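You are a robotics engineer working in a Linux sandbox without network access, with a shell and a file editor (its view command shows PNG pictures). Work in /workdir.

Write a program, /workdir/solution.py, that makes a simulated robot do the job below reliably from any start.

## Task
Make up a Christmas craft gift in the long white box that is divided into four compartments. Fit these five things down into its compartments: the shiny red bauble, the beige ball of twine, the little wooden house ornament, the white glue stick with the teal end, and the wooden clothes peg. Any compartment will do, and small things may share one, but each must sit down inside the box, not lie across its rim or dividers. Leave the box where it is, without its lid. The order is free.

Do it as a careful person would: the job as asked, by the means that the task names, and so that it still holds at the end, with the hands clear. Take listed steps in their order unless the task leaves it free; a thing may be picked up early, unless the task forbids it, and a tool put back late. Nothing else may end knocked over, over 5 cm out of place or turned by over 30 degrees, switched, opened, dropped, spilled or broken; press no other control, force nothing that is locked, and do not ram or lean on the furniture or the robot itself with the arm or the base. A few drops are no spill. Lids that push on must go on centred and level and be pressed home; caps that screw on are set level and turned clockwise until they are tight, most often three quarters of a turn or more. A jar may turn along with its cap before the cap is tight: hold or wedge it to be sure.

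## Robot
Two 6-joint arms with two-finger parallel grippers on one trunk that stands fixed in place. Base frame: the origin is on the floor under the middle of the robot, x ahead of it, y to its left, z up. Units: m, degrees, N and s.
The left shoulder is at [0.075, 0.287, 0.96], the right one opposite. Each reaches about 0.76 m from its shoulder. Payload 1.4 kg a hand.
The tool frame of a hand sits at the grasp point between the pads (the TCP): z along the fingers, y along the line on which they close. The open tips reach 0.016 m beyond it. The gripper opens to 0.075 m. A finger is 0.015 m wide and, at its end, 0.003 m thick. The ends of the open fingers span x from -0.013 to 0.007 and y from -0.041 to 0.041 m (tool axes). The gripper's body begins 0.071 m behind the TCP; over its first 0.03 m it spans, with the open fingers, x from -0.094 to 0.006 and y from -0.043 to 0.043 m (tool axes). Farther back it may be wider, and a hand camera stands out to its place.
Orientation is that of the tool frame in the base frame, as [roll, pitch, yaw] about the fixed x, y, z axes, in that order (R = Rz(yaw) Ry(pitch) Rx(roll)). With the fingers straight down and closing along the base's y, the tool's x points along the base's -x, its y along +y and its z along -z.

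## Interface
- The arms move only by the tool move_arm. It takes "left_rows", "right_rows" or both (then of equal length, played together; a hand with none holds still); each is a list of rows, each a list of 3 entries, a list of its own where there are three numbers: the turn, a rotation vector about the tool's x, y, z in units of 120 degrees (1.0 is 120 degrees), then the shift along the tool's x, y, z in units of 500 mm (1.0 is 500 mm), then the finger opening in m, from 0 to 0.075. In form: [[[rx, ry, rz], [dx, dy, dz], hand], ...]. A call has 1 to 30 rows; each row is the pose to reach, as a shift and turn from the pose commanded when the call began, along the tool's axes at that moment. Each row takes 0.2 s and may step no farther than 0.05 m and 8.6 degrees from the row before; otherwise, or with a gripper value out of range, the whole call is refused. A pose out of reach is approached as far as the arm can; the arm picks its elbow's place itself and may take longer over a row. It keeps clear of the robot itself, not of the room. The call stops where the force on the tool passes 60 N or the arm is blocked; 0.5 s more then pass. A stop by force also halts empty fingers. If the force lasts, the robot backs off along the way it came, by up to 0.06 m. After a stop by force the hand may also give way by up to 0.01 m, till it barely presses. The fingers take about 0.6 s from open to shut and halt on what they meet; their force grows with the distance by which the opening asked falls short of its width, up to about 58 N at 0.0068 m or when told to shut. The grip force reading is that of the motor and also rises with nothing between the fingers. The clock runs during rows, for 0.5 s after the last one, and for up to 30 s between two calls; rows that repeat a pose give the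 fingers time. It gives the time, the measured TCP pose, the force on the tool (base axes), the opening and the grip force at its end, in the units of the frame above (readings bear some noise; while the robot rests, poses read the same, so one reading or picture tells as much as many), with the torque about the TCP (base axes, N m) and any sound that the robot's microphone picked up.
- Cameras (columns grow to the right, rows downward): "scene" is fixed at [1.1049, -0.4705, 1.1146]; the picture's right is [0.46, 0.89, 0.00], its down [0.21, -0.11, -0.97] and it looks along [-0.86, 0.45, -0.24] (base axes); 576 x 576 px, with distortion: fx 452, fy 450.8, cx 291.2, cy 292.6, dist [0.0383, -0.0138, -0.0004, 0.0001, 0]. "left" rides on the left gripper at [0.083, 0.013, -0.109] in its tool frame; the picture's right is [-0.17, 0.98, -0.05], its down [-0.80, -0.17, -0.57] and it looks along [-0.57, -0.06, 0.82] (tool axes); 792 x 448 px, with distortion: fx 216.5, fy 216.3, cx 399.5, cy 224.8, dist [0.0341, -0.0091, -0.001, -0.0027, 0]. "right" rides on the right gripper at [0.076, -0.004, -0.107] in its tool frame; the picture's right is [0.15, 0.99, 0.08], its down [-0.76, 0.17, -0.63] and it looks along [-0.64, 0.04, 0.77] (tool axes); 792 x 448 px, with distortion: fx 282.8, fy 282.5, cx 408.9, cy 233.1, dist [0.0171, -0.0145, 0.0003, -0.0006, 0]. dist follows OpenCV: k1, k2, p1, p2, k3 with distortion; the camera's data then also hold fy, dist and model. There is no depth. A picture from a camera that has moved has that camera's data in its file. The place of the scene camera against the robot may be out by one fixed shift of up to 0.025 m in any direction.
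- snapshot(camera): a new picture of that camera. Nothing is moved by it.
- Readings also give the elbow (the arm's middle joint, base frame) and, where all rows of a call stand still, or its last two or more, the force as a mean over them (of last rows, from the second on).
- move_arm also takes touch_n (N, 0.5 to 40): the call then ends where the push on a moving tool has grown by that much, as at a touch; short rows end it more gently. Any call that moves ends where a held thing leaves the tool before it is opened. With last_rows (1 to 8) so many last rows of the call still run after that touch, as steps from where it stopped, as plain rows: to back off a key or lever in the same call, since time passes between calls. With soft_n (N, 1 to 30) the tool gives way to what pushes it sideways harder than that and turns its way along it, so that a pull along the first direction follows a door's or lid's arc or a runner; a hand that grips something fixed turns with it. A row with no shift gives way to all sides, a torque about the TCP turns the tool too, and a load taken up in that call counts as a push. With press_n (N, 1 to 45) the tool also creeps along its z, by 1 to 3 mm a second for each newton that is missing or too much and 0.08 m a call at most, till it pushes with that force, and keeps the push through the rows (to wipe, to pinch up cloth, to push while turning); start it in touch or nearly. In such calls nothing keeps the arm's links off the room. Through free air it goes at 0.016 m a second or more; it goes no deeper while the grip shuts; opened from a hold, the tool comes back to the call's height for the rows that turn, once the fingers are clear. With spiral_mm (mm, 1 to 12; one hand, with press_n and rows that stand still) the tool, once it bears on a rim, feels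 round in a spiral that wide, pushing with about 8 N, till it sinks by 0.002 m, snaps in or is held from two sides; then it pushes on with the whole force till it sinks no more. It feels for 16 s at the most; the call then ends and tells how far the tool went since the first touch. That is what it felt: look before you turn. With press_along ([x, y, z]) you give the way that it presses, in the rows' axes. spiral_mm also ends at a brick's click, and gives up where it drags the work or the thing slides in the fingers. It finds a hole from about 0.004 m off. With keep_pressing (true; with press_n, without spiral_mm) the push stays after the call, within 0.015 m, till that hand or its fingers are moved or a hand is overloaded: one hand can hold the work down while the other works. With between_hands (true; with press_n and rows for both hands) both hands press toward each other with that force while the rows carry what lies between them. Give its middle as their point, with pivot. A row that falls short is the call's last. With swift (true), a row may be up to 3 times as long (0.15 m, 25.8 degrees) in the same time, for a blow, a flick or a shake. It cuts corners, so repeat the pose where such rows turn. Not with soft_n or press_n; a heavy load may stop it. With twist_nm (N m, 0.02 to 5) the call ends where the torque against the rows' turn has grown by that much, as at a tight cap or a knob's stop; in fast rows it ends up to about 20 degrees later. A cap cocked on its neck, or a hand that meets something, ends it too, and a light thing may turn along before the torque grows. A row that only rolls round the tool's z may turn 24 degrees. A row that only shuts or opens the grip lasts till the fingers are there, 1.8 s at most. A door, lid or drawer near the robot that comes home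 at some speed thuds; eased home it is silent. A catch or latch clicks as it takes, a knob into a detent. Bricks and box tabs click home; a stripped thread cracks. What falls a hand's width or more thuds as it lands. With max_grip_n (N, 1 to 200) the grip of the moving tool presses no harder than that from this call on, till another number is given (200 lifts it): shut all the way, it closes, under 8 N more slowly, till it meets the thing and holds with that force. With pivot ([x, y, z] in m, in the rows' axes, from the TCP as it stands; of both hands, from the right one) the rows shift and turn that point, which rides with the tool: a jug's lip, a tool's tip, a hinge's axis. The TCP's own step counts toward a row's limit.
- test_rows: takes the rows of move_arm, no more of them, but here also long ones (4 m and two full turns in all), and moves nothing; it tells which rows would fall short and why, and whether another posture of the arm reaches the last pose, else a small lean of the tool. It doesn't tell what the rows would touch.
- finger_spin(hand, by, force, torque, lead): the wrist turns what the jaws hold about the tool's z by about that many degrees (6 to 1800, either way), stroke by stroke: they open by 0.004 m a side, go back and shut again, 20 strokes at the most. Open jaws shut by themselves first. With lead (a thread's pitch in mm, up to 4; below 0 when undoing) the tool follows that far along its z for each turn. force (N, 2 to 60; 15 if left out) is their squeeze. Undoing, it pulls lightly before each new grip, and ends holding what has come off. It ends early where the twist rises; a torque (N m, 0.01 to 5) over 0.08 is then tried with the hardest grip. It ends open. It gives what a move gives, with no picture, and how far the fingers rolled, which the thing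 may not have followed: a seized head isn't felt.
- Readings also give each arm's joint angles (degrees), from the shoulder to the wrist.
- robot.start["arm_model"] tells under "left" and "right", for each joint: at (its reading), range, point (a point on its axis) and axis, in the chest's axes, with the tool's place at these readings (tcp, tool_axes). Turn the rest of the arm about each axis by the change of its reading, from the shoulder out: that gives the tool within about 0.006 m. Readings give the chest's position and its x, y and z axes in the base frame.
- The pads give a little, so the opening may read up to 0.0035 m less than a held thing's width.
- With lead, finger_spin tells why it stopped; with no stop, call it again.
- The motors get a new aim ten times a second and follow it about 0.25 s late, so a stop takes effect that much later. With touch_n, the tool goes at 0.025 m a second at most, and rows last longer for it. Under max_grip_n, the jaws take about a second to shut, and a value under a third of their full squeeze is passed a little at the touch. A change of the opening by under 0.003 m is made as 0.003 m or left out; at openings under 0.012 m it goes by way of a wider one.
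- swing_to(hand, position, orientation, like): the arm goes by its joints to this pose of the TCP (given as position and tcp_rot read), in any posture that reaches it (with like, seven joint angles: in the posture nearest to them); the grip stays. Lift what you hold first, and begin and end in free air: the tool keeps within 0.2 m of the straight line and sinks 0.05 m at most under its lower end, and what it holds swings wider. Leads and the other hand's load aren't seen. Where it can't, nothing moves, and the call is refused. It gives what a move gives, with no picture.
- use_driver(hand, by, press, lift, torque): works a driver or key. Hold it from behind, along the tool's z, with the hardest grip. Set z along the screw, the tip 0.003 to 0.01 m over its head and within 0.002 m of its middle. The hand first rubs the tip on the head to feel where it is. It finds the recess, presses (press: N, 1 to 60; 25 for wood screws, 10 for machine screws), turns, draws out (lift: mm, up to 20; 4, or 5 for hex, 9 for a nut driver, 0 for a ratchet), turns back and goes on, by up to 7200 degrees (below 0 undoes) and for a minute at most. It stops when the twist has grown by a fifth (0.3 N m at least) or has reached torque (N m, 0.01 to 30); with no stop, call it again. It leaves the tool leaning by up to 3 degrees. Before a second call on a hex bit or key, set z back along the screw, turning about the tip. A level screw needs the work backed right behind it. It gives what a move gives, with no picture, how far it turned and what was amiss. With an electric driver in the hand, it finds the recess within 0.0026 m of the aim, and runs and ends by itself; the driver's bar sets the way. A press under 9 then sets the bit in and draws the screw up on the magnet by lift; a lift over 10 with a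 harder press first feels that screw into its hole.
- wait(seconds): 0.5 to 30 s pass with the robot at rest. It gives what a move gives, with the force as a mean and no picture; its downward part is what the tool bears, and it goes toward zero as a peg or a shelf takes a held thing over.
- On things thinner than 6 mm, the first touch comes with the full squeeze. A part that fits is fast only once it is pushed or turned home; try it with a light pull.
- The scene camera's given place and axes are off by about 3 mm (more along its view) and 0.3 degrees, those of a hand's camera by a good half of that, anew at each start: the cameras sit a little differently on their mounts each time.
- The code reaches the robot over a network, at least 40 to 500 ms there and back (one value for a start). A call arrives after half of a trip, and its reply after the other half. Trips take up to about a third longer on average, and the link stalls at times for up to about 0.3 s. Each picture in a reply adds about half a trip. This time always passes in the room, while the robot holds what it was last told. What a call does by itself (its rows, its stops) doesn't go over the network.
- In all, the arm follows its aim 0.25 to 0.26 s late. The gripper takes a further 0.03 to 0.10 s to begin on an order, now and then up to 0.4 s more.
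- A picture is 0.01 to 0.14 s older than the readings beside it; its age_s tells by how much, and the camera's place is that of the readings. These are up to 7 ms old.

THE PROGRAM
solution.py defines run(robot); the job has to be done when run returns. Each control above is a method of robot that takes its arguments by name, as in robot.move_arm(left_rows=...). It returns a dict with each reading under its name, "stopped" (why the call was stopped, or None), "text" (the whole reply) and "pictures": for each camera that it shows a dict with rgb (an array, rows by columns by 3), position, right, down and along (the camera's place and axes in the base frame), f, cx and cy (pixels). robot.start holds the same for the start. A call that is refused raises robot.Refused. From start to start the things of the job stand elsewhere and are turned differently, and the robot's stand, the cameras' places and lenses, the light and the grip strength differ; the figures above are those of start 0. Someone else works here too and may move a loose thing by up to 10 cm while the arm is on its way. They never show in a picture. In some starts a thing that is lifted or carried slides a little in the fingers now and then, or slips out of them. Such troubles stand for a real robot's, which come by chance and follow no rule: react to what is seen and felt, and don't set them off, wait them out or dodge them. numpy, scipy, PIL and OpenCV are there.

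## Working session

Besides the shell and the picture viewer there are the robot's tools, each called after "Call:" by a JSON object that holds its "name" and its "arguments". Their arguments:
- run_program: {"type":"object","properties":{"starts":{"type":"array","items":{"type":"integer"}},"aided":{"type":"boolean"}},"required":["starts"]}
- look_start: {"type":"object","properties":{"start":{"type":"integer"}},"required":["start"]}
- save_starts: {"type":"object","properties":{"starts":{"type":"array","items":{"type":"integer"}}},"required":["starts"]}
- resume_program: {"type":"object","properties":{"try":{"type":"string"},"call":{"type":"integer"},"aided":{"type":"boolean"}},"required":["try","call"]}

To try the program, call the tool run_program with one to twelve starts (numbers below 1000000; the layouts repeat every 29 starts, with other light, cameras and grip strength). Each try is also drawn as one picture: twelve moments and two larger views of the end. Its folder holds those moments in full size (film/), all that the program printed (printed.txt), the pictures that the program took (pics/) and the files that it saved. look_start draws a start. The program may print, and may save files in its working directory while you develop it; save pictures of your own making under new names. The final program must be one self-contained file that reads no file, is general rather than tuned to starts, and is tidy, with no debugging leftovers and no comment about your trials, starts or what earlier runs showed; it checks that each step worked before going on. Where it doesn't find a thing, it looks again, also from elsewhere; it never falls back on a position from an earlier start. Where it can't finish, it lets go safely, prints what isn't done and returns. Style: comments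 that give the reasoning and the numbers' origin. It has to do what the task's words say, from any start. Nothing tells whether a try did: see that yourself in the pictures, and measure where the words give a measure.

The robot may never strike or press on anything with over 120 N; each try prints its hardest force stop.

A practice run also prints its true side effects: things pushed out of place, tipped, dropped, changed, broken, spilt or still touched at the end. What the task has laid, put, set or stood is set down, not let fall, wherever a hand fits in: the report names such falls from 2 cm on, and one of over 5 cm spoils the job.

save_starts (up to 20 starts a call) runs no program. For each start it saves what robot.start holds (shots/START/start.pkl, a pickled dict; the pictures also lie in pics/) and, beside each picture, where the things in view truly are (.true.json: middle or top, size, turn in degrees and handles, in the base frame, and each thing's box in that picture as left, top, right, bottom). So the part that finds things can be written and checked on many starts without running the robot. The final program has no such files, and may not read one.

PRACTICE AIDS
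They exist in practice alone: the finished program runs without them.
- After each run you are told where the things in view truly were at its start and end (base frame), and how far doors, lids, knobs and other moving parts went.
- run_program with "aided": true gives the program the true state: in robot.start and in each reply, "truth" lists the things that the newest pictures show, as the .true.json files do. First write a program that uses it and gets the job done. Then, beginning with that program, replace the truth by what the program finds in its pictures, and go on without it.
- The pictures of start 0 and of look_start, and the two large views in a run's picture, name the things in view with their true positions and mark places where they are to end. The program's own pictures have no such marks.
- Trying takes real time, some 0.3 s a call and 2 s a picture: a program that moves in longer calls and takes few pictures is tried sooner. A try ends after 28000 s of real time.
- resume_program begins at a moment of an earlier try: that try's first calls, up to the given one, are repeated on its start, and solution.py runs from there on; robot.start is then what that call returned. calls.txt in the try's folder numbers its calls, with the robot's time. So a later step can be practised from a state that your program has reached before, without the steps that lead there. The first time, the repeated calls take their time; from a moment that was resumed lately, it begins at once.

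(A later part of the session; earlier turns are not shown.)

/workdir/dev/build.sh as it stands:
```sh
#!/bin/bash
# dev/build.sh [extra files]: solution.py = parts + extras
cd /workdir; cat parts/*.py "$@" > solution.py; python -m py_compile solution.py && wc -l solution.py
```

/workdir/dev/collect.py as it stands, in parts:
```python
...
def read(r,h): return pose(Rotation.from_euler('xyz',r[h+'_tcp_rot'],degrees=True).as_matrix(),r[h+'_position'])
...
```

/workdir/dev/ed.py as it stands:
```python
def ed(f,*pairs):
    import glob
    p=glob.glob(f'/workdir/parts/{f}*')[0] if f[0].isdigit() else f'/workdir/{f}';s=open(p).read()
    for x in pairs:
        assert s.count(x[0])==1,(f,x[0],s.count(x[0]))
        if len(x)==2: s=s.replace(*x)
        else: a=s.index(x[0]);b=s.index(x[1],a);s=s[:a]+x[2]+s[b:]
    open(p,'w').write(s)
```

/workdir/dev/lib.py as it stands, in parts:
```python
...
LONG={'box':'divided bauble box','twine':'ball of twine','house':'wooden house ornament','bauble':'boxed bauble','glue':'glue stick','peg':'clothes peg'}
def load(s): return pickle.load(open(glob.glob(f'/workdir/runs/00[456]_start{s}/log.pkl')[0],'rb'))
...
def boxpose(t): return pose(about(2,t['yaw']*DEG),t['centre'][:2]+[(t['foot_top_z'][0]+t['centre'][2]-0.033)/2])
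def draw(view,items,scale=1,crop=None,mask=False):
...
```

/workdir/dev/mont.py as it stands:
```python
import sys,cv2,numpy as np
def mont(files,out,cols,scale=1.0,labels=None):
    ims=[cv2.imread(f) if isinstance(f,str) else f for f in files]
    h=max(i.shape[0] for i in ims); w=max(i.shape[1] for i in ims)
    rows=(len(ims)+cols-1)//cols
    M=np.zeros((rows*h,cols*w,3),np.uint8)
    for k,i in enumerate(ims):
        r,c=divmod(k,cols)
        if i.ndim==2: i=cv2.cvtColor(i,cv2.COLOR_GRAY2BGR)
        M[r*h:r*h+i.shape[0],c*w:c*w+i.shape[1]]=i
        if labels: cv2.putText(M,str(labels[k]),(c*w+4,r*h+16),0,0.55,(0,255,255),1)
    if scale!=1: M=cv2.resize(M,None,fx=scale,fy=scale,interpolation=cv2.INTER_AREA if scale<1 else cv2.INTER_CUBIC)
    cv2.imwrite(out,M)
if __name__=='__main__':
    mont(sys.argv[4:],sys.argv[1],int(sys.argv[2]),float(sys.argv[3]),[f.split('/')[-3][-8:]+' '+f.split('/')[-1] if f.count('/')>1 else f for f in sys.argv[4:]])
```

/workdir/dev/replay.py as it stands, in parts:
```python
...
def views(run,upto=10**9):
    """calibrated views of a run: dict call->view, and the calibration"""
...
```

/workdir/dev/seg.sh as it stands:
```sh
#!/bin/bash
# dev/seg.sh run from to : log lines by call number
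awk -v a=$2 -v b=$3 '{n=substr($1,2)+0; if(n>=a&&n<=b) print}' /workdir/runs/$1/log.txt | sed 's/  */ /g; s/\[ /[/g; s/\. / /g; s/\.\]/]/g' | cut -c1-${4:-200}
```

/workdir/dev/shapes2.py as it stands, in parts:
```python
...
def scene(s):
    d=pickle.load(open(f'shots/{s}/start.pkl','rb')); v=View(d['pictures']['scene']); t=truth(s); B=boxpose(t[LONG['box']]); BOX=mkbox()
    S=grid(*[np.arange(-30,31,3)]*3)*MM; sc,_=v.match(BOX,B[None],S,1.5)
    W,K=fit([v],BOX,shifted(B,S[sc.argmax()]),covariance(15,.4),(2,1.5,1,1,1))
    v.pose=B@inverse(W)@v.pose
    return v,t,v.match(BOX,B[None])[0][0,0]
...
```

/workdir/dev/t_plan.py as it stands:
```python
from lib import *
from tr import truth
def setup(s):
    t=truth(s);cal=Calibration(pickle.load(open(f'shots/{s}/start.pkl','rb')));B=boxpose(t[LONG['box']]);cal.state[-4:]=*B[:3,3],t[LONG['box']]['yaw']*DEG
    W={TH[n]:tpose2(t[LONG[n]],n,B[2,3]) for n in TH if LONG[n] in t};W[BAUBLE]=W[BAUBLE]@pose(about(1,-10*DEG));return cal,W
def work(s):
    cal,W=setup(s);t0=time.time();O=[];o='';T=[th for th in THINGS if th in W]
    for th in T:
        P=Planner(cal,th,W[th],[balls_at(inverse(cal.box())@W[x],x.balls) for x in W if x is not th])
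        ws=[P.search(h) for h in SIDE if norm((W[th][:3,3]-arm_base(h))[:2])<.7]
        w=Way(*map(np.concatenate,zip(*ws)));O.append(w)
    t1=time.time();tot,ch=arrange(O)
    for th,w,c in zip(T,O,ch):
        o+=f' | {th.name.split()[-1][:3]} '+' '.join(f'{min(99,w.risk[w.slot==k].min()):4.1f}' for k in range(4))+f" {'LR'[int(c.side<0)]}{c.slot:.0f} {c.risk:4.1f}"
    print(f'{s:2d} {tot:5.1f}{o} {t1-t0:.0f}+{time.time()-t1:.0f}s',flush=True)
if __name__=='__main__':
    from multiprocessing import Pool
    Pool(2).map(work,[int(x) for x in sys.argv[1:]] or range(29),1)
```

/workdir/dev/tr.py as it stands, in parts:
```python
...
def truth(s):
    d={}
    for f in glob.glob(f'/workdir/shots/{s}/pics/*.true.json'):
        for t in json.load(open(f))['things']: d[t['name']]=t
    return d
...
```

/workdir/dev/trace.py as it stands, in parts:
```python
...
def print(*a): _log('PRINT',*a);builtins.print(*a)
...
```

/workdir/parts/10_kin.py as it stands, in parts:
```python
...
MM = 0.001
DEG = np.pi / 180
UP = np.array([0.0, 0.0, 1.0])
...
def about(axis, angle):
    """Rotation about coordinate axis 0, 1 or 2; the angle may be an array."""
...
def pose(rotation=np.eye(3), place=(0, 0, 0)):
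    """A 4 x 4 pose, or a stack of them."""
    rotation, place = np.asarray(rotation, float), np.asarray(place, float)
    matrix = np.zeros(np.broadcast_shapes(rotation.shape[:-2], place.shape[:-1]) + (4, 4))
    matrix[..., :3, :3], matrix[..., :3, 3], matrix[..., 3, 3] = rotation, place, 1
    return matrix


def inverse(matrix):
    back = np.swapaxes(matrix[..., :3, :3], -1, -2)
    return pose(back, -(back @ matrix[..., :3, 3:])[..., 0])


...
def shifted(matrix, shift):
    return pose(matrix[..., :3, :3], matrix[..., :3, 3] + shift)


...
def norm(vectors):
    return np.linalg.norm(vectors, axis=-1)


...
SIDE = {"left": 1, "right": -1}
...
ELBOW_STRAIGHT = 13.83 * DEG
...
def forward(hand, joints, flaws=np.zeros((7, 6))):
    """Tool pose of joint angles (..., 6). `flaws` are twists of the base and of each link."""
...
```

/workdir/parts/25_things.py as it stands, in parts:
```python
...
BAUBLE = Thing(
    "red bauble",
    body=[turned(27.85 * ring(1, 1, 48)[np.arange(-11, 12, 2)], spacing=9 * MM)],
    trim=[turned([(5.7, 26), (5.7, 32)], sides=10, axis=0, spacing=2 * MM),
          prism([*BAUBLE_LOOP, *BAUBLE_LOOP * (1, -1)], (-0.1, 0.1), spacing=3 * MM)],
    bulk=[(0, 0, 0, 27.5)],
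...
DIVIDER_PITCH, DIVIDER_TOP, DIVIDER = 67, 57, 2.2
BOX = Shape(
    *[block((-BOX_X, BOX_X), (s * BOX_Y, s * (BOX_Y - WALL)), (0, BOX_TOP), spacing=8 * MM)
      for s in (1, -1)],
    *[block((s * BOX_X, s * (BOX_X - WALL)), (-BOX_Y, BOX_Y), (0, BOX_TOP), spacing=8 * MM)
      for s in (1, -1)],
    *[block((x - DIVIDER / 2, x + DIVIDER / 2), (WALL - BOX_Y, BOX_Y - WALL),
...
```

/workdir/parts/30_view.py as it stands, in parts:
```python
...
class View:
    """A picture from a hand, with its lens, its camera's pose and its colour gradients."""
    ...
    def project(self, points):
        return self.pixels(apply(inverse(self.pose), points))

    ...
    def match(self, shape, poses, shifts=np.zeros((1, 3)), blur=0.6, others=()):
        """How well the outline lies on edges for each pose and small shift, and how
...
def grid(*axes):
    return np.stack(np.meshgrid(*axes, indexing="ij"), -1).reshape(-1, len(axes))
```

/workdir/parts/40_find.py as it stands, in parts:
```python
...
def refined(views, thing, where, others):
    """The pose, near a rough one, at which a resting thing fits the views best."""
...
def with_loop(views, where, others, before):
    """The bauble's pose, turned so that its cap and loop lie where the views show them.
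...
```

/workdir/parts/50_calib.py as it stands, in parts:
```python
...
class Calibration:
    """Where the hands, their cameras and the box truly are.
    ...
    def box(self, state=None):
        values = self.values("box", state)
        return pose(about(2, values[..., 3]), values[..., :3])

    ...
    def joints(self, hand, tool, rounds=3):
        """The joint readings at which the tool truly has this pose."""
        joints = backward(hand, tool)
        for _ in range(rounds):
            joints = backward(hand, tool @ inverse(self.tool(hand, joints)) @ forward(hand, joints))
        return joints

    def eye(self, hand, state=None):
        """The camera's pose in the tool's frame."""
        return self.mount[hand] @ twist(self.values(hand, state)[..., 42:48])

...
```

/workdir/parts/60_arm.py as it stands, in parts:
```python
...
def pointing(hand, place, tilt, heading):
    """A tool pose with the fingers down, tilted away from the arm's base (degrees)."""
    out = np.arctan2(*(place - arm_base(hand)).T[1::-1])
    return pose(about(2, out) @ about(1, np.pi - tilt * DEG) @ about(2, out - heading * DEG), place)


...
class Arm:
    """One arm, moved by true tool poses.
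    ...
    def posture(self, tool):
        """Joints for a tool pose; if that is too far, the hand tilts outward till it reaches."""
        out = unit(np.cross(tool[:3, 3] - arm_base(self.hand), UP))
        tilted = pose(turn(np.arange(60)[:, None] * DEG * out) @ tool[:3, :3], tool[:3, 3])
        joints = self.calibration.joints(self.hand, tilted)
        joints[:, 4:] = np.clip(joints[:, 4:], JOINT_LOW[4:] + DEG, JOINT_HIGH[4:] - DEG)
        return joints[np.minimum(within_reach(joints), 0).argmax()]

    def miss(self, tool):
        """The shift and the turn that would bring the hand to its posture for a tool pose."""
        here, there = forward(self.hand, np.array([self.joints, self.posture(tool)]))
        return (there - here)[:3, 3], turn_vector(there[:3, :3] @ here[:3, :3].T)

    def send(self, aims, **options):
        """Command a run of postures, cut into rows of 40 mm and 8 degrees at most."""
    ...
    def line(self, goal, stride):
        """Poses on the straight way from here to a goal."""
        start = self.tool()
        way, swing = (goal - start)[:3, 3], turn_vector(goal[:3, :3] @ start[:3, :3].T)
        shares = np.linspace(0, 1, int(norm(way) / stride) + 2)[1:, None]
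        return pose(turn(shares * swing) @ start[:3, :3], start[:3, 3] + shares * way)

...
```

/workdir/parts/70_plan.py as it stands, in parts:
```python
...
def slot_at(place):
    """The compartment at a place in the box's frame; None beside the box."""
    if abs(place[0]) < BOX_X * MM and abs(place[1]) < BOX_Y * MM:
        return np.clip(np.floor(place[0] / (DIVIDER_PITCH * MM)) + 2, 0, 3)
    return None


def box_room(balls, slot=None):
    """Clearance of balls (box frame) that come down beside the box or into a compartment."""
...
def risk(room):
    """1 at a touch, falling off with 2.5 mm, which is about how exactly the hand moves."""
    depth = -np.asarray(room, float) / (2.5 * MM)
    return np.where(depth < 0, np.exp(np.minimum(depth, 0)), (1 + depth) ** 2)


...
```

View /tmp/m.png

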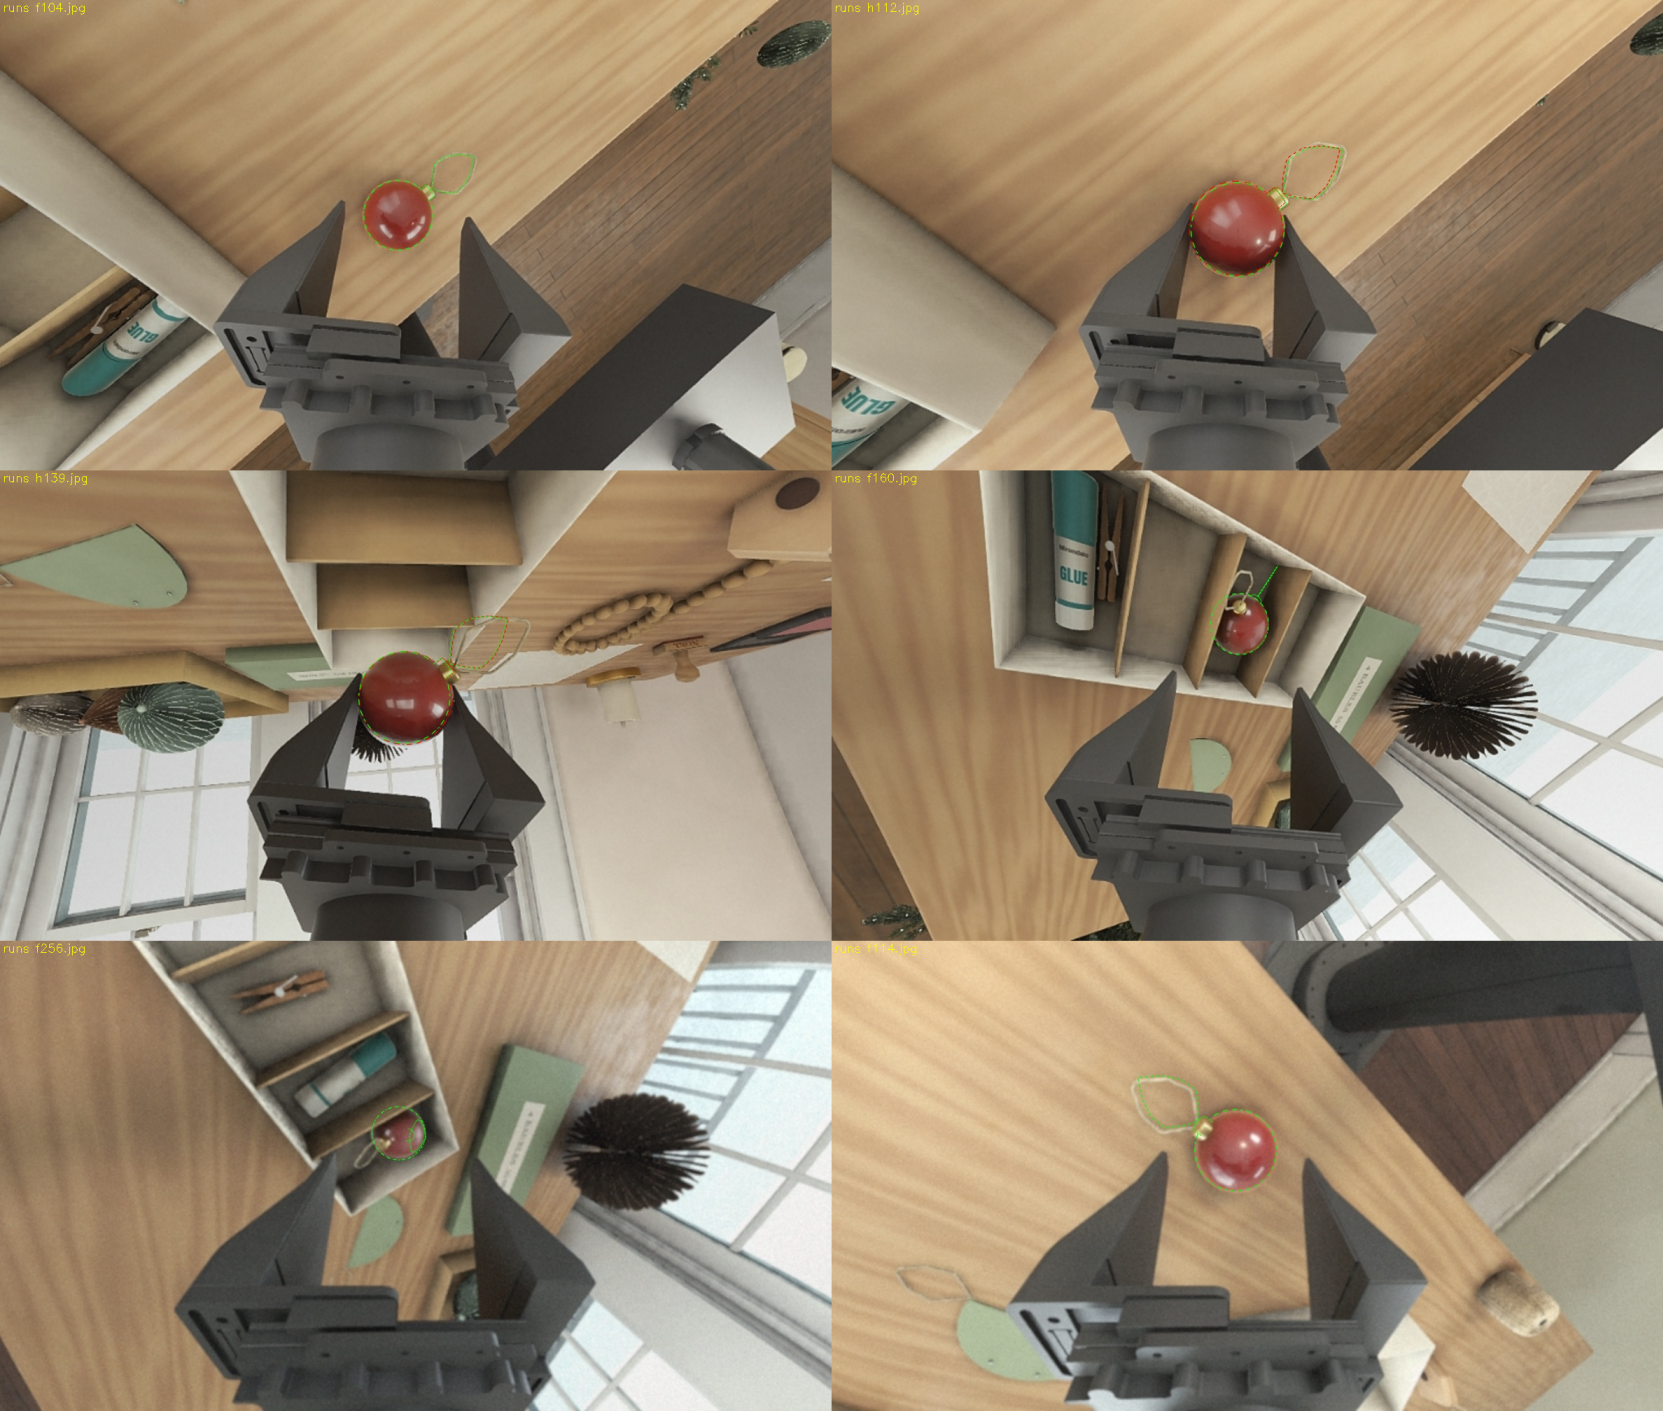

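```bash
cd /workdir && dev/seg.sh 012_start7 113 156 190 | grep " mv r at" | cut -c1-140; python - <<'E'
import json,glob
import pickle
for s in range(0,29,3):
    for f in glob.glob(f'/workdir/shots/{s}/pics/*scene.true.json'):
        T=json.load(open(f));T=T if isinstance(T,list) else T.get('things',T)
        print(s,[(t.get('tilt'),t['yaw'],t['foot_top_z']) for t in T if t['name']=='boxed bauble'])
E
```

```text
[113 217s] mv r at [-145.5 -193.3 148.7] err [1.2 0.4 -1.7] F [-1.6, -1.7, -1.8] gap 53.8 trim [1.4 -0.2 0.8] j3 89
[114 223s] mv r at [25.3 -8.8 155.2] err [-0.7 -2.1 -1.5] F [2.7, 1.0, 1.7] gap 53.8 trim [1.4 -0.2 0.8] j3 27
[115 224s] mv r at [23.9 -11 127.6] err [-1.7 -3.2 -11.6] F [1.5, 1.2, 0.0] gap 53.8 trim [1.4 -0.2 0.8] j3 34
[116 224s] mv r at [26.9 -8.7 124.5] err [0.9 -1.9 1.4] F [6.1, 3.0, 0.8] gap 53.8 trim [2 1 8] j3 37
[117 225s] mv r at [26 -8.3 122.9] err [0.1 -1.6 -0.3] F [7.3, 2.7, 0.0] gap 53.8 trim [1.7 1.8 7.2] j3 38
[118 226s] mv r at [27 -7 123.6] err [1 -0.3 0.4] F [10.8, 5.0, 0.1] gap 53.8 trim [1.6 2.5 7.2] j3 37
[120 227s] mv r at [29.1 -7.1 136.2] err [3.9 -0.5 11.7] F [6.3, 3.7, 1.0] gap 53.8 trim [1.1 2.6 7.2] j3 29
[121 228s] mv r at [23 -7.2 114.5] err [-2.2 -0.5 -10 ] F [7.9, 4.8, -0.1] gap 53.8 trim [-0.4 2.9 0 ] j3 33
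[122 229s] mv r at [26.2 -6 129.1] err [1 0.7 4.6] F [8.0, 3.9, 0.8] gap 53.8 trim [0.4 3 6.1] j3 29
[123 230s] mv r at [23.6 -4.9 123 ] err [-1.6 1.8 -1.5] F [14.1, 6.6, 0.2] gap 53.8 trim [0 2.7 6.1] j3 31
[124 231s] mv r at [24.1 -6.6 121.6] err [-1.1 0.1 -2.9] F [-0.9, -0.6, -2.2] gap 53.8 trim [0.6 1.9 6.1] j3 31
[125 232s] mv r at [23.9 -5.5 113.5] err [-0.3 1.2 2.5] F [-12.7, -6.1, -0.7] gap 53.8 trim [1 1.8 6.1] j3 32
[126 233s] mv r at [24.7 -6.8 97.2] err [0.3 -0.1 -3 ] F [-1.9, -0.6, -0.8] gap 53.8 trim [1 1.3 4.6] j3 36
[127 234s] mv r at [25.3 -5.4 96.6] err [0.8 1.2 7 ] F [9.4, 4.2, 2.0] gap 53.8 trim [0.9 1.3 6.4] j3 39
[128 235s] mv r at [25.4 -4.7 95.2] err [0.9 2 5.6] F [-5.2, -2.6, 1.0] gap 53.8 trim [0.5 0.9 2.2] j3 40
[129 236s] mv r at [27.8 -5.4 94.3] err [3.3 1.2 4.7] F [8.6, 3.8, 1.4] gap 53.8 trim [0.1 0.1 -1.3] j3 41
[130 236s] mv r at [33.2 -3.4 88.2] err [8.5 3.3 9.3] F [8.4, 4.3, 2.7] gap 53.8 trim [-1.2 -0.3 -4.2] j3 44
[131 237s] mv r at [32.5 -3.6 88.5] err [7.8 3 9.5] F [10.5, 5.9, 1.8] gap 53.8 trim [-4.6 -1.4 -8 ] j3 47
[132 238s] mv r at [30.7 -4.3 88.1] err [6 2.4 9.1] F [9.5, 4.9, 1.4] gap 53.8 trim [-7.6 -2.3 -8 ] j3 50
[133 239s] mv r at [32.8 -6 87.3] err [2.1 -1.7 -0.8] F [-0.7, -0.1, 0.0] gap 53.8 trim [-1.2 -0.3 -4.2] j3 52
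[134 241s] mv r at [32.2 -6.8 153.7] err [-0.6 -0.8 -3.2] F [-2.6, -0.1, -0.4] gap 53.8 trim [-1.2 -0.3 -4.2] j3 39
[135 242s] mv r at [27.3 -8.3 135.9] err [-1.4 -1.5 -3.2] F [9.8, 4.3, 1.9] gap 53.8 trim [-1.2 -0.3 -4.2] j3 40
[136 243s] mv r at [24.5 -9 124 ] err [-0.7 -2.3 -0.5] F [-5.7, -3.0, -0.9] gap 53.8 trim [-0.6 0.3 -2.2] j3 37
[137 244s] mv r at [25.3 -8.3 124.5] err [0.1 -1.6 -0 ] F [-8.2, -5.0, -0.7] gap 53.8 trim [-0.3 1.3 -1.9] j3 36
[138 244s] mv r at [24.7 -6.4 124.6] err [-0.5 0.3 0.1] F [-8.9, -4.7, -1.2] gap 53.8 trim [-0.2 1.9 -1.9] j3 35
[140 247s] mv r at [24.3 -7 113.2] err [-0.9 -0.1 -10 ] F [6.6, 2.8, -0.9] gap 53.8 trim [-0 1.8 -1.9] j3 26
[141 248s] mv r at [25.2 -7 103.6] err [0.7 0 0.1] F [6.6, 2.9, 1.3] gap 53.8 trim [0.3 1.8 4.2] j3 26
[142 249s] mv r at [22.7 -7.5 91.8] err [-1.8 -0.5 -2.1] F [11.6, 5.8, -1.4] gap 53.8 trim [0 1.8 4.1] j3 28
[143 250s] mv r at [21.7 -6.6 81.6] err [-2.9 0.4 -2.7] F [-10.2, -6.4, -1.1] gap 53.8 trim [0.7 1.9 5.4] j3 32
[144 250s] mv r at [23.4 -6.5 81.7] err [-1.4 0.4 7.1] F [-7.4, -2.8, 0.7] gap 53.8 trim [1.9 1.7 7.1] j3 32
[145 251s] mv r at [26 -4.1 77.5] err [1.1 2.9 2.9] F [5.7, 3.4, 1.4] gap 53.8 trim [2.4 1.5 2.8] j3 32
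[146 252s] mv r at [26.6 -4 75.5] err [1.6 3 10.5] F [4.2, 2.6, 1.5] gap 53.8 trim [1.8 0.3 1 ] j3 32
[147 253s] mv r at [29 -4.1 66.4] err [4 2.8 1.4] F [12.9, 6.7, 0.2] gap 53.8 trim [1.1 -0.8 -5.4] j3 36
[148 254s] mv r at [30 -3.2 59.6] err [4.9 3.7 4.3] F [-5.3, -3.1, 0.2] gap 53.8 trim [-0.5 -1.8 -6.4] j3 40
[149 255s] mv r at [29.5 -2.8 50.1] err [4.3 4.1 4.4] F [3.1, 1.4, 2.0] gap 53.8 trim [-2.5 -3.2 -8 ] j3 43
[150 256s] mv r at [28.5 -3.8 50.4] err [3.3 3.1 4.7] F [9.5, 4.4, -0.5] gap 53.8 trim [-4.2 -4.7 -8 ] j3 45
[151 256s] mv r at [28.4 -4.1 50.2] err [3.3 2.8 4.5] F [7.5, 4.2, 0.8] gap 53.8 trim [-5.5 -5.8 -8 ] j3 45
[152 257s] mv r at [29.3 -3.3 49.3] err [0.8 0.8 -0.9] F [10.8, 6.7, 0.5] gap 53.8 trim [-2.5 -3.2 -8 ] j3 48
[155 261s] mv r at [24.5 -18.4 73.9] err [-4 -3.5 -17.4] F [-0.5, 0.5, -2.1] gap 58.9 trim [-2.5 -3.2 -8 ] j3 51
[156 264s] mv r at [24.8 -21.7 134.7] err [0.3 -3.4 -3.6] F [-5.1, -1.4, -2.2] gap 58.9 trim [-2.5 -3.2 -8 ] j3 44
0 [(80, -89.0, [0.76, 0.832])]
3 [(80, -85.0, [0.763, 0.834])]
6 [(81, -93.0, [0.752, 0.823])]
9 [(80, -94.0, [0.754, 0.825])]
12 [(81, -95.0, [0.762, 0.833])]
15 [(80, -86.0, [0.753, 0.824])]
18 [(80, -91.0, [0.76, 0.832])]
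21 [(80, -84.0, [0.756, 0.828])]
24 [(81, -86.0, [0.756, 0.826])]
27 [(80, -95.0, [0.757, 0.829])]
```

```bash
cd /workdir && cat > dev/exp4.py <<'E'

def _jac(h,q): return ((forward(h,q+1e-5*np.eye(6))-forward(h,q))[:,:3,3]/1e-5).T
def _load(q): return np.sin(np.cumsum(q[1:4])-[0,ELBOW_STRAIGHT,0])@[1,.6,.15]
class A2(Arm):
    V=dict()
    def follow(self,tools):
        aims=[];V=self.V
        for tool in tools:
            if V.get('pinv'):
                goal=self.posture(tool);goal=goal+np.linalg.pinv(_jac(self.hand,goal))@self.trim
            else: goal=self.posture(shifted(tool,self.trim))
            if V.get('fb') and len(tools)==1: self.drag=np.clip(self.drag*V['fb'][0]+(goal-self.joints)/(V['fb'][1]*DEG),-1,1)
            else: self.drag=np.clip(self.drag+(goal-self.goal)/(0.25*DEG),-1,1)
            self.goal=goal
            F=self.FRICTION if 'f2' not in V else np.array([.22,V['f2']*_load(goal),.4,.3,.18,.2])*DEG
            aims.append(goal+F*self.drag)
        self.send(aims+aims[-1:]*V.get('rep',0))
    def step(self,tool,gains=(0.4,0.4,0.6)):
        return Arm.step(self,tool,np.array(gains)*[1,1,self.V.get('gz',1)])
def run(robot):
    cal=Calibration(robot.start);rng=np.random.default_rng(1)
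    VS=[{},dict(f2=.5),dict(f2=.5,pinv=1),dict(f2=.5,pinv=1,gz=.5),dict(f2=.5,pinv=1,gz=.5,rep=2),dict(f2=.5,pinv=1,gz=.5,fb=(0,.25)),dict(f2=.5,pinv=1,gz=.5,fb=(1,.4),rep=2)]
    E=[[] for _ in VS]
    for h in SIDE:
        a=A2(robot,h,cal);s=SIDE[h]
        for e,tilt in (28,40),(36,35),(50,25):
            Ts=[pointing(h,np.array([.02,s*y,.885]),tilt,s*90) for y in np.arange(.6,1.1,.001)]
            T=min(Ts,key=lambda T:abs(cal.joints(h,T)[2]/DEG-e))
            for k,V in enumerate(VS):
                a.V=V;a.trim=np.zeros(3)
                a.follow([shifted(T,[0,-s*.1,.12])]);a.follow([shifted(T,[0,-s*.01,.035])])
                for t in shifted(T,[.002,-s*.002,.001]),T:
                    a.step(t)
                    for _ in range(3):
                        if norm(a.miss(t)[0][:2])>1.2*MM: a.step(t,(.4,.4,0))
                E[k].append([a.step(shifted(T,-UP*.011*i))/MM for i in range(1,8)])
    np.set_printoptions(precision=1,suppress=True,linewidth=200)
    for V,e in zip(VS,E):
        e=np.array(e).reshape(2,3,7,3);print(np.sqrt((e**2).mean((0,2))).ravel(),V)
E
dev/build.sh dev/exp4.py
```

```text
1763 solution.py
```

Call:
{"name": "run_program", "arguments": {"starts": [7,11], "aided": true}}

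```text
start 7: the program ran to its end; ended at 634 s after 578 calls; force stops 0; side effects: none; picture: runs/013_start7/film.png
truly, at the start (base frame, m): boxed bauble middle [0.465, -0.239, 0.791], turned -91.0 degrees; divided bauble box middle [0.623, -0.029, 0.793], turned 177.0 degrees; ball of twine middle [0.524, 0.231, 0.79], turned 107.0 degrees; wooden house ornament middle [0.632, 0.231, 0.806], turned 7.0 degrees; glue stick middle [0.598, -0.269, 0.772], turned -91.0 degrees; clothes peg middle [0.394, -0.054, 0.765], turned -100.0 degrees
truly, at the end (base frame, m): boxed bauble middle [0.465, -0.239, 0.791], turned -91.0 degrees; divided bauble box middle [0.623, -0.029, 0.793], turned 177.0 degrees; ball of twine middle [0.524, 0.231, 0.79], turned 107.0 degrees; wooden house ornament middle [0.632, 0.231, 0.806], turned 7.0 degrees; glue stick middle [0.598, -0.269, 0.772], turned -91.0 degrees; clothes peg middle [0.394, -0.054, 0.765], turned -100.0 degrees; bauble middle [0.314, -0.93, 0.744], turned -91.0 degrees; small green paper honeycomb ball middle [0.089, -1.184, 0.722], turned -91.0 degrees; large lace bow middle [0.122, -1.077, 1.126], turned -91.0 degrees; pink paper honeycomb drop middle [0.112, -1.17, 1.064], turned -91.0 degrees; bauble middle [0.431, -0.868, 0.644], turned -91.0 degrees; white paper honeycomb drop middle [0.02, -1.234, 1.05], turned -91.0 degrees
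[0.5 1.3 4.5 0.6 1.1 2.7 0.3 0.6 1.1] {}
[0.6 1.4 3.6 0.8 1.  2.3 0.9 0.7 1.5] {'f2': 0.5}
[1.  0.9 3.5 0.7 0.8 2.1 0.8 0.4 1.1] {'f2': 0.5, 'pinv': 1}
[0.8 1.4 3.3 0.5 1.4 3.2 0.5 0.8 1.6] {'f2': 0.5, 'pinv': 1, 'gz': 0.5}
[0.6 1.1 2.1 1.1 1.2 3.2 0.3 0.9 1.1] {'f2': 0.5, 'pinv': 1, 'gz': 0.5, 'rep': 2}
[0.5 1.2 2.7 0.6 1.1 2.6 0.5 1.3 3.1] {'f2': 0.5, 'pinv': 1, 'gz': 0.5, 'fb': (0, 0.25)}
[0.7 0.7 2.7 0.7 1.1 2.8 0.7 1.  3.2] {'f2': 0.5, 'pinv': 1, 'gz': 0.5, 'fb': (1, 0.4), 'rep': 2}

start 11: the program ran to its end; ended at 652 s after 557 calls; force stops 0; side effects: none; picture: runs/013_start11/film.png
truly, at the start (base frame, m): boxed bauble middle [0.433, -0.267, 0.785], turned -92.0 degrees; divided bauble box middle [0.608, -0.039, 0.786], turned 123.0 degrees; ball of twine middle [0.395, 0.195, 0.783], turned 160.0 degrees; wooden house ornament middle [0.557, 0.217, 0.8], turned 52.0 degrees; glue stick middle [0.56, -0.279, 0.766], turned -80.0 degrees; clothes peg middle [0.411, -0.113, 0.759], turned 0.0 degrees
truly, at the end (base frame, m): boxed bauble middle [0.433, -0.267, 0.785], turned -92.0 degrees; divided bauble box middle [0.608, -0.039, 0.786], turned 123.0 degrees; ball of twine middle [0.395, 0.195, 0.783], turned 160.0 degrees; wooden house ornament middle [0.557, 0.217, 0.8], turned 52.0 degrees; glue stick middle [0.56, -0.279, 0.766], turned -80.0 degrees; clothes peg middle [0.411, -0.113, 0.759], turned 0.0 degrees; bauble middle [0.275, -0.956, 0.737], turned -92.0 degrees; small green paper honeycomb ball middle [0.047, -1.208, 0.716], turned -92.0 degrees; bauble middle [0.393, -0.896, 0.637], turned -92.0 degrees; large lace bow middle [0.081, -1.101, 1.12], turned -92.0 degrees; pink paper honeycomb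 drop middle [0.071, -1.194, 1.058], turned -92.0 degrees
[0.8 1.1 4.2 0.5 1.  3.1 0.3 0.6 1.6] {}
[0.6 0.9 2.8 0.7 0.8 1.7 0.5 0.7 1.1] {'f2': 0.5}
[0.6 1.  3.2 0.9 0.8 2.6 0.4 1.  2.3] {'f2': 0.5, 'pinv': 1}
[0.6 0.7 2.8 0.8 1.  2.6 0.7 0.7 1.5] {'f2': 0.5, 'pinv': 1, 'gz': 0.5}
[0.4 1.  3.2 0.8 1.2 3.  0.6 0.7 1.4] {'f2': 0.5, 'pinv': 1, 'gz': 0.5, 'rep': 2}
[0.6 1.6 3.4 0.6 1.  2.3 0.5 0.6 1.2] {'f2': 0.5, 'pinv': 1, 'gz': 0.5, 'fb': (0, 0.25)}
[0.7 2.  5.8 0.5 1.1 2.9 0.7 0.9 1.6] {'f2': 0.5, 'pinv': 1, 'gz': 0.5, 'fb': (1, 0.4), 'rep': 2}
```

```bash
cd /workdir/dev && cat t_plan2.py && python - <<'E'
from ed import ed
ed('10',('def joint_room(joints):','''def burden(joints):
    """How hard the arm's weight bears on joints 2 to 5; the links get lighter outward."""
    slopes = np.cumsum(joints[..., 1:4], -1) - [0, ELBOW_STRAIGHT, 0]
    return np.concatenate([np.sin(slopes) @ [[1, 0, 0], [0.6, 0.6, 0], [0.15, 0.15, 1]],
                           0.5 * np.sin(joints[..., 4:5]) * np.cos(slopes[..., 2:])], -1)


def joint_room(joints):'''))
ed('50',('        slopes = np.cumsum','        return forward(hand, joints + (sag',''),('(sag * load)','(sag * burden(joints))'))
ed('60',('''    FRICTION = np.array([0.22, 0.45, 0.35, 0.27, 0.12, 0.15]) * DEG  # the measured lag
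''','''    FRICTION = np.array([0.22, 0.5, 0.4, 0.3, 0.18, 0.2]) * DEG  # the measured lag
'''),('''            aims.append(goal + self.FRICTION * self.drag)
''','''            lag = self.FRICTION * self.drag
            lag[1] *= burden(goal)[0]  # the shoulder's friction grows with its load
            aims.append(goal + lag)
'''),('''        tools = self.line(goal, stride)
        for k, tool in enumerate(tools, 1):
            trim, slack = self.trim, stride / (2 if k < len(tools) else 8)
''','''        tools, free_trim = self.line(goal, stride), self.trim
        for k, tool in enumerate(tools, 1):
            slack = stride / (2 if k < len(tools) else 8)
'''),('''                self.trim = trim
''','''                self.trim = free_trim  # what was learnt while pushing would drag the box along
'''))
E
timeout 550 python t_plan2.py 7 11 6 25 2>&1 | cut -c1-200
```

```text
from t_plan import *
def desc(cal,th,W,c):
    h='left' if c.side>0 else 'right';G=c.grasp;sp=c.spot;P=cal.box()@sp@inverse(G)
    a=lambda T:f'tilt{np.arccos(-T[2,2])/DEG:3.0f} cant{np.arcsin(T[2,1])/DEG:4.0f} lean{np.arctan2(-T[2,0],-T[2,2])/DEG:4.0f} room{within_reach(cal.joints(h,T))/DEG:3.0f}'
    n=len(th.balls)
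    return f'{th.name[-6:]:6} {h[0]}{c.slot:.0f} r{c.risk:.1f} pick {a(c.pick)} bite{16-G[2,3]/MM:3.0f} n{G[1,:3].round(1)} sk{(30*c.genes[6:8]**3).round()} | place {a(P)} z{(sp[2,3]-th.rests[0][0][2,3])/MM:3.0f} y{sp[1,3]/MM:4.0f} ax{sp[:3,0].round(1)} room {box_room(c.lying,c.slot)/MM:.0f} {box_room(c.coming[n:],c.slot)/MM:.0f}'
if __name__=='__main__':
  for s in map(int,sys.argv[1:]):
    cal,W=setup(s);O=[];print(s,cal.state[-4:],W[HOUSE][:3,3],W[HOUSE][:3,1])
    for th in THINGS:
        P=Planner(cal,th,W[th],[balls_at(inverse(cal.box())@W[x],x.balls) for x in W if x is not th])
        O.append(Way(*map(np.concatenate,zip(*[P.search(h) for h in SIDE if norm((W[th][:3,3]-arm_base(h))[:2])<.7]))))
    for th,c in zip(THINGS,arrange(O)[1]): print(desc(cal,th,W[th],c))
    ims=[]
    for th,c in zip(THINGS,arrange(O)[1]):
      for a,b in((0,1),(0,2),(1,2)):
        im=np.full((300,520,3),255,np.uint8);f=lambda p:(int(260+p[a]*1300),int((150 if b==1 else 280)-p[b]*1300))
        for part in BOX.parts: cv2.rectangle(im,f(part.corners.min(0)),f(part.corners.max(0)),(0,0,0))
        for k,p in enumerate(c.coming): cv2.circle(im,f(p),int(p[3]*1300),(0,0,255) if k<len(th.balls) else (200,0,0))
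        ims.append(im)
    mont(ims[3:],'dev/m1.png',3)
Traceback (most recent call last):
  File "/workdir/dev/t_plan2.py", line 9, in <module>
    cal,W=setup(s);O=[];print(s,cal.state[-4:],W[HOUSE][:3,3],W[HOUSE][:3,1])
          ~~~~~^^^
  File "/workdir/dev/t_plan.py", line 4, in setup
    t=truth(s);cal=Calibration(pickle.load(open(f'shots/{s}/start.pkl','rb')));B=boxpose(t[LONG['box']]);cal.state[-4:]=*B[:3,3],t[LONG['box']]['yaw']*DEG
                                           ~~~~^^^^^^^^^^^^^^^^^^^^^^^^^^^^^
FileNotFoundError: [Errno 2] No such file or directory: 'shots/7/start.pkl'
```

```bash
cd /workdir/dev && python - <<'E'
from ed import ed
ed('70',('''        if thing is BAUBLE:  # its loop has to end under the dividers' tops, too
            risks += risk(DIVIDER_TOP * MM + fall - lying[:, 1:, 2].max(1))
''','''        if thing is BAUBLE:
            # Its stiff loop has to get under the dividers' tops, too, and 5 degrees
            # of doubt about its heading make 7 mm at its end.
            loop = lying[:, 1:]
            risks += (risk(DIVIDER_TOP * MM + fall - loop[..., 2].max(1))
                      + risk(box_room(loop, slot) - 9 * MM))
'''))
E
cd ..; timeout 550 python dev/t_plan2.py 7 11 6 25 3 15 2>&1 | cut -c1-200
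```

```text
7 [ 0.62 -0.03  0.76  3.09] [0.63 0.23 0.79] [0.39 0.92 0.  ]
es peg r3 r1.1 pick tilt 17 cant   0 lean  17 room 60 bite -0 n[ 0. -1.  0.] sk[ 0. -0.] | place tilt 26 cant   1 lean  26 room 22 z 10 y -15 ax[-0.   1.  -0.2] room 10 2
 stick r3 r2.9 pick tilt 35 cant   6 lean  34 room 63 bite  5 n[-0.   1.   0.1] sk[-1.  0.] | place tilt 36 cant   7 lean  35 room 44 z 18 y   9 ax[-0.3 -1.   0. ] room 5 -1
bauble r1 r3.3 pick tilt 10 cant -10 lean   4 room 46 bite  5 n[-0.8 -0.6 -0. ] sk[1. 1.] | place tilt 44 cant   8 lean  44 room 10 z 18 y -29 ax[ 0.1  0.9 -0.5] room 3 -0
 twine l2 r1.0 pick tilt 34 cant  -0 lean  34 room 67 bite  9 n[1.  0.2 0. ] sk[0. 0.] | place tilt 38 cant -14 lean  36 room 26 z  9 y  18 ax[-0.3 -0.9 -0.2] room 2 4
 house l2 r1.4 pick tilt 47 cant   0 lean  47 room 68 bite -7 n[-0.  1.  0.] sk[ 0. -0.] | place tilt 39 cant   1 lean  39 room 36 z  9 y -32 ax[-1.  -0.  -0.1] room 4 2
11 [ 0.61 -0.04  0.75  2.15] [0.56 0.22 0.78] [-0.37  0.93  0.  ]
es peg r2 r1.3 pick tilt 35 cant   0 lean  35 room 47 bite -2 n[0. 1. 0.] sk[ 0. -0.] | place tilt 26 cant   1 lean  26 room 21 z 11 y  15 ax[ 0.  -1.  -0.2] room 9 3
 stick r1 r1.8 pick tilt 28 cant  -3 lean  27 room 65 bite  9 n[-0.   1.  -0.1] sk[-0. -0.] | place tilt 34 cant  10 lean  32 room 21 z 14 y   2 ax[-0.2 -1.   0.1] room 8 -1
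bauble r2 r2.6 pick tilt 42 cant  -9 lean  41 room 34 bite  9 n[-0.8 -0.6 -0. ] sk[0. 0.] | place tilt 46 cant  17 lean  44 room 33 z 16 y -28 ax[ 0.1  1.  -0.2] room 3 0
 twine r0 r1.4 pick tilt 34 cant   0 lean  34 room 33 bite 10 n[ 0.9 -0.4  0. ] sk[ 0. -0.] | place tilt 41 cant  18 lean  38 room 12 z 10 y -21 ax[ 0.7 -0.7  0.2] room 2 1
 house l3 r0.2 pick tilt 25 cant   0 lean  25 room 45 bite 14 n[1. 0. 0.] sk[-0. -0.] | place tilt 24 cant   0 lean  24 room 28 z  6 y   7 ax[ 0. -1.  0.] room 15 9
6 [ 0.64 -0.04  0.76  0.65] [0.5  0.28 0.78] [ 0.94 -0.34  0.  ]
es peg r0 r0.8 pick tilt  1 cant  -0 lean   1 room 52 bite  2 n[-0.  1.  0.] sk[-0.  0.] | place tilt 14 cant  14 lean   1 room 29 z  7 y  16 ax[ 0. -1.  0.] room 8 1
 stick r1 r2.4 pick tilt 22 cant  -6 lean  21 room 28 bite  6 n[ 0.   1.  -0.1] sk[-1. -0.] | place tilt 27 cant  21 lean  18 room 12 z 15 y   5 ax[-0. -1. -0.] room 7 -1
bauble r0 r2.5 pick tilt 33 cant   6 lean -32 room  8 bite 11 n[ 0.7 -0.7 -0. ] sk[ 3. -0.] | place tilt 22 cant  -4 lean  22 room 29 z 17 y -22 ax[-0.1  0.8 -0.5] room 4 -0
 twine r2 r3.4 pick tilt 43 cant  -0 lean  43 room 39 bite  5 n[-0.8  0.6  0. ] sk[0. 0.] | place tilt 44 cant -12 lean  42 room  9 z 16 y   7 ax[ 0.7 -0.7  0.2] room 2 -2
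 house l3 r2.3 pick tilt 50 cant  -0 lean  50 room 30 bite -8 n[ 0. -1.  0.] sk[0. 0.] | place tilt 54 cant  -0 lean  54 room 12 z 14 y  12 ax[-0.5  0.8 -0.1] room 3 -0
25 [0.6  0.06 0.75 2.79] [0.48 0.26 0.78] [-0.05 -1.    0.  ]
es peg l3 r0.7 pick tilt  9 cant   0 lean   9 room 26 bite  0 n[0. 1. 0.] sk[-0. -0.] | place tilt 11 cant  -4 lean  10 room 24 z  7 y  15 ax[-0. -1.  0.] room 9 2
 stick r3 r2.4 pick tilt 37 cant  -5 lean  37 room 64 bite -1 n[ 0.   1.  -0.1] sk[ 0. -1.] | place tilt 31 cant  -1 lean  31 room 26 z 16 y   6 ax[ 0.2 -1.  -0.1] room 7 -0
bauble l1 r3.2 pick tilt 52 cant -29 lean  45 room 49 bite  4 n[-0.9  0.2 -0.3] sk[1. 0.] | place tilt 33 cant   4 lean  33 room 15 z 11 y -17 ax[-0.1  0.9 -0.4] room 3 -0
 twine l2 r0.5 pick tilt 23 cant  -0 lean  23 room 51 bite 14 n[-0.3  1.   0. ] sk[-0.  0.] | place tilt 24 cant   6 lean  23 room 29 z  6 y  -6 ax[-1.   0.3 -0. ] room 2 6
 house r0 r5.4 pick tilt 54 cant   0 lean  54 room  9 bite  5 n[ 1. -0.  0.] sk[ 9. -0.] | place tilt 58 cant   8 lean  58 room  8 z 21 y  -5 ax[ 0.6 -0.8  0.1] room 3 -2
3 [0.53 0.12 0.77 3.04] [0.54 0.38 0.8 ] [-1.    0.09  0.  ]
es peg l3 r0.7 pick tilt  1 cant  -0 lean   1 room 29 bite  2 n[ 0. -1.  0.] sk[-0.  0.] | place tilt  8 cant   6 lean   4 room 52 z  7 y -15 ax[ 0.  -1.  -0.1] room 9 1
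 stick r3 r2.6 pick tilt 31 cant  -1 lean  31 room 38 bite  3 n[-0.   1.  -0.1] sk[-7. -2.] | place tilt 29 cant   0 lean  29 room 24 z 17 y  -2 ax[ 0.2 -1.  -0. ] room 8 0
bauble l2 r1.9 pick tilt 32 cant  31 lean   9 room 19 bite  6 n[0.8 0.4 0.4] sk[0. 0.] | place tilt  9 cant  -6 lean   7 room 38 z  8 y  18 ax[-0.1 -0.9 -0.4] room 4 1
 twine l1 r0.4 pick tilt 16 cant  -0 lean  16 room 24 bite 15 n[0.3 1.  0. ] sk[-0.  0.] | place tilt 16 cant   0 lean  16 room 26 z  4 y  -3 ax[-1.  -0.3  0. ] room 2 6
 house l0 r0.4 pick tilt 31 cant   0 lean  31 room 75 bite 11 n[1. 0. 0.] sk[-0. -0.] | place tilt 33 cant  -1 lean  33 room 25 z  7 y   1 ax[-0. -1. -0.] room 11 9
15 [ 0.58 -0.06  0.76  0.28] [0.59 0.23 0.79] [0.07 1.   0.  ]
es peg r0 r0.7 pick tilt 14 cant   0 lean  14 room 32 bite -1 n[ 0. -1.  0.] sk[ 0. -0.] | place tilt 16 cant   9 lean  13 room 17 z  6 y   3 ax[ 0.1 -1.   0. ] room 14 2
 stick r0 r1.8 pick tilt 23 cant   9 lean  22 room 21 bite -1 n[0.  1.  0.2] sk[0. 0.] | place tilt 16 cant  -1 lean  16 room 25 z 11 y  -3 ax[ 0.2 -1.  -0.1] room 9 -0
bauble r2 r2.8 pick tilt  2 cant  -2 lean   1 room 28 bite  6 n[-0.8 -0.6  0.1] sk[-0. -0.] | place tilt 42 cant  16 lean  40 room 24 z 15 y  15 ax[-0.1 -0.9 -0.5] room 3 1
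 twine l1 r0.8 pick tilt 31 cant   0 lean  31 room 15 bite 10 n[ 1.  -0.1  0. ] sk[ 0. -0.] | place tilt 37 cant -15 lean  34 room 26 z  8 y -17 ax[ 0.1  1.  -0.3] room 2 5
 house l3 r2.4 pick tilt 59 cant  -0 lean  59 room 52 bite -1 n[-0.  1.  0.] sk[-1.  0.] | place tilt 50 cant  -4 lean  50 room 12 z  9 y  13 ax[ 0.7 -0.7 -0.2] room 3 1
```

```bash
cd /workdir && cat > dev/mk_loop.py <<'E'
from replay import *
OUT=[]
for run in sys.argv[2:]:
    V,cal,R=views(run)
    import re
    used=sorted({int(m.group(1)) for m in re.finditer(r'find red bauble \[(\d+)\]',open(f'/workdir/runs/{run}/log.txt').read())})
    for n in used:
        v=V[n];t=v.truth.get('boxed bauble')
        if not t: continue
        tb=[x.truth[LONG['box']] for k,x in V.items() if k<=n and LONG['box'] in x.truth][-1];B=boxpose(tb)
        if B[:3,0]@v.box[:3,0]<0: B=B@pose(about(2,np.pi))
        T=v.box@inverse(B)@pose(about(2,t['yaw']*DEG)@about(1,(t['tilt']-90)*DEG),t['centre'])@pose(place=(-.0235,0,0))
        sh=grid(*[np.arange(-12,13,1.5)*MM]*2,[0]);oth=[(BOX,v.box)]
        T=shifted(T,sh[v.match(BAUBLE.body,T[None],sh,1,oth)[0].argmax()]);T[:3,3]=refined([v],BAUBLE,T,oth)[:3,3]
        OUT.append((run,n,R.rec[n]['pictures'][v.hand],v.pose,v.usable,v.box,T))
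pickle.dump(OUT,open(sys.argv[1],'wb'))
E
cd dev; (python mk_loop.py /tmp/loopA.pkl 012_start3 012_start4 012_start6 012_start7 &  python mk_loop.py /tmp/loopB.pkl 012_start11 012_start15 012_start18; wait) 2>&1 | tail; ls -la /tmp/loop?.pkl
```

```text
-rw-r--r-- 1 agent agent 19884424 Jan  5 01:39 /tmp/loopA.pkl
-rw-r--r-- 1 agent agent 19884243 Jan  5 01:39 /tmp/loopB.pkl
```

```bash
cd /workdir && cat > dev/t_loop2.py <<'E'
from lib import *
D=sum([pickle.load(open(f,'rb')) for f in sorted(glob.glob('/tmp/loop?.pkl'))],[]);ims=[];res=[]
for run,n,pic,P,us,box,T in D:
    v=View(pic);v.pose=P;v.usable=us;oth=[(BOX,box)];t=time.time()
    W=with_loop([v],T,oth,None);e=np.arccos(min(1,W[:3,0]@T[:3,0]))/DEG
    res.append(f"{run[9:]}/{n}{'B' if slot_at((inverse(box)@T)[:3,3]) is not None else ''}:{e:.0f}")
    im=draw(v,[(BAUBLE.trim,W,(0,255,0)),(BAUBLE.trim,T,(255,0,0))][:1],1.25,(v.project(T[None,:3,3])[0],90));cv2.putText(im,res[-1],(2,12),0,.45,(255,255,0));ims.append(im)
print(*res,time.time()-t);mont(ims,'/tmp/m.png',7)
E
python dev/t_loop2.py
```

```text
3/104:0 3/109:133 3/146B:67 4/96:110 4/103:61 4/138B:98 6/127:3 6/132:3 6/163B:125 6/165B:109 7/99:1 7/104:1 7/158B:28 7/160B:78 11/106:2 11/114:2 11/201:16 11/203:51 11/208:20 11/252B:28 11/254B:70 11/256B:45 15/105:4 15/110:1 15/149B:78 18/97:2 18/104:2 18/137B:82 0.22207283973693848
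```

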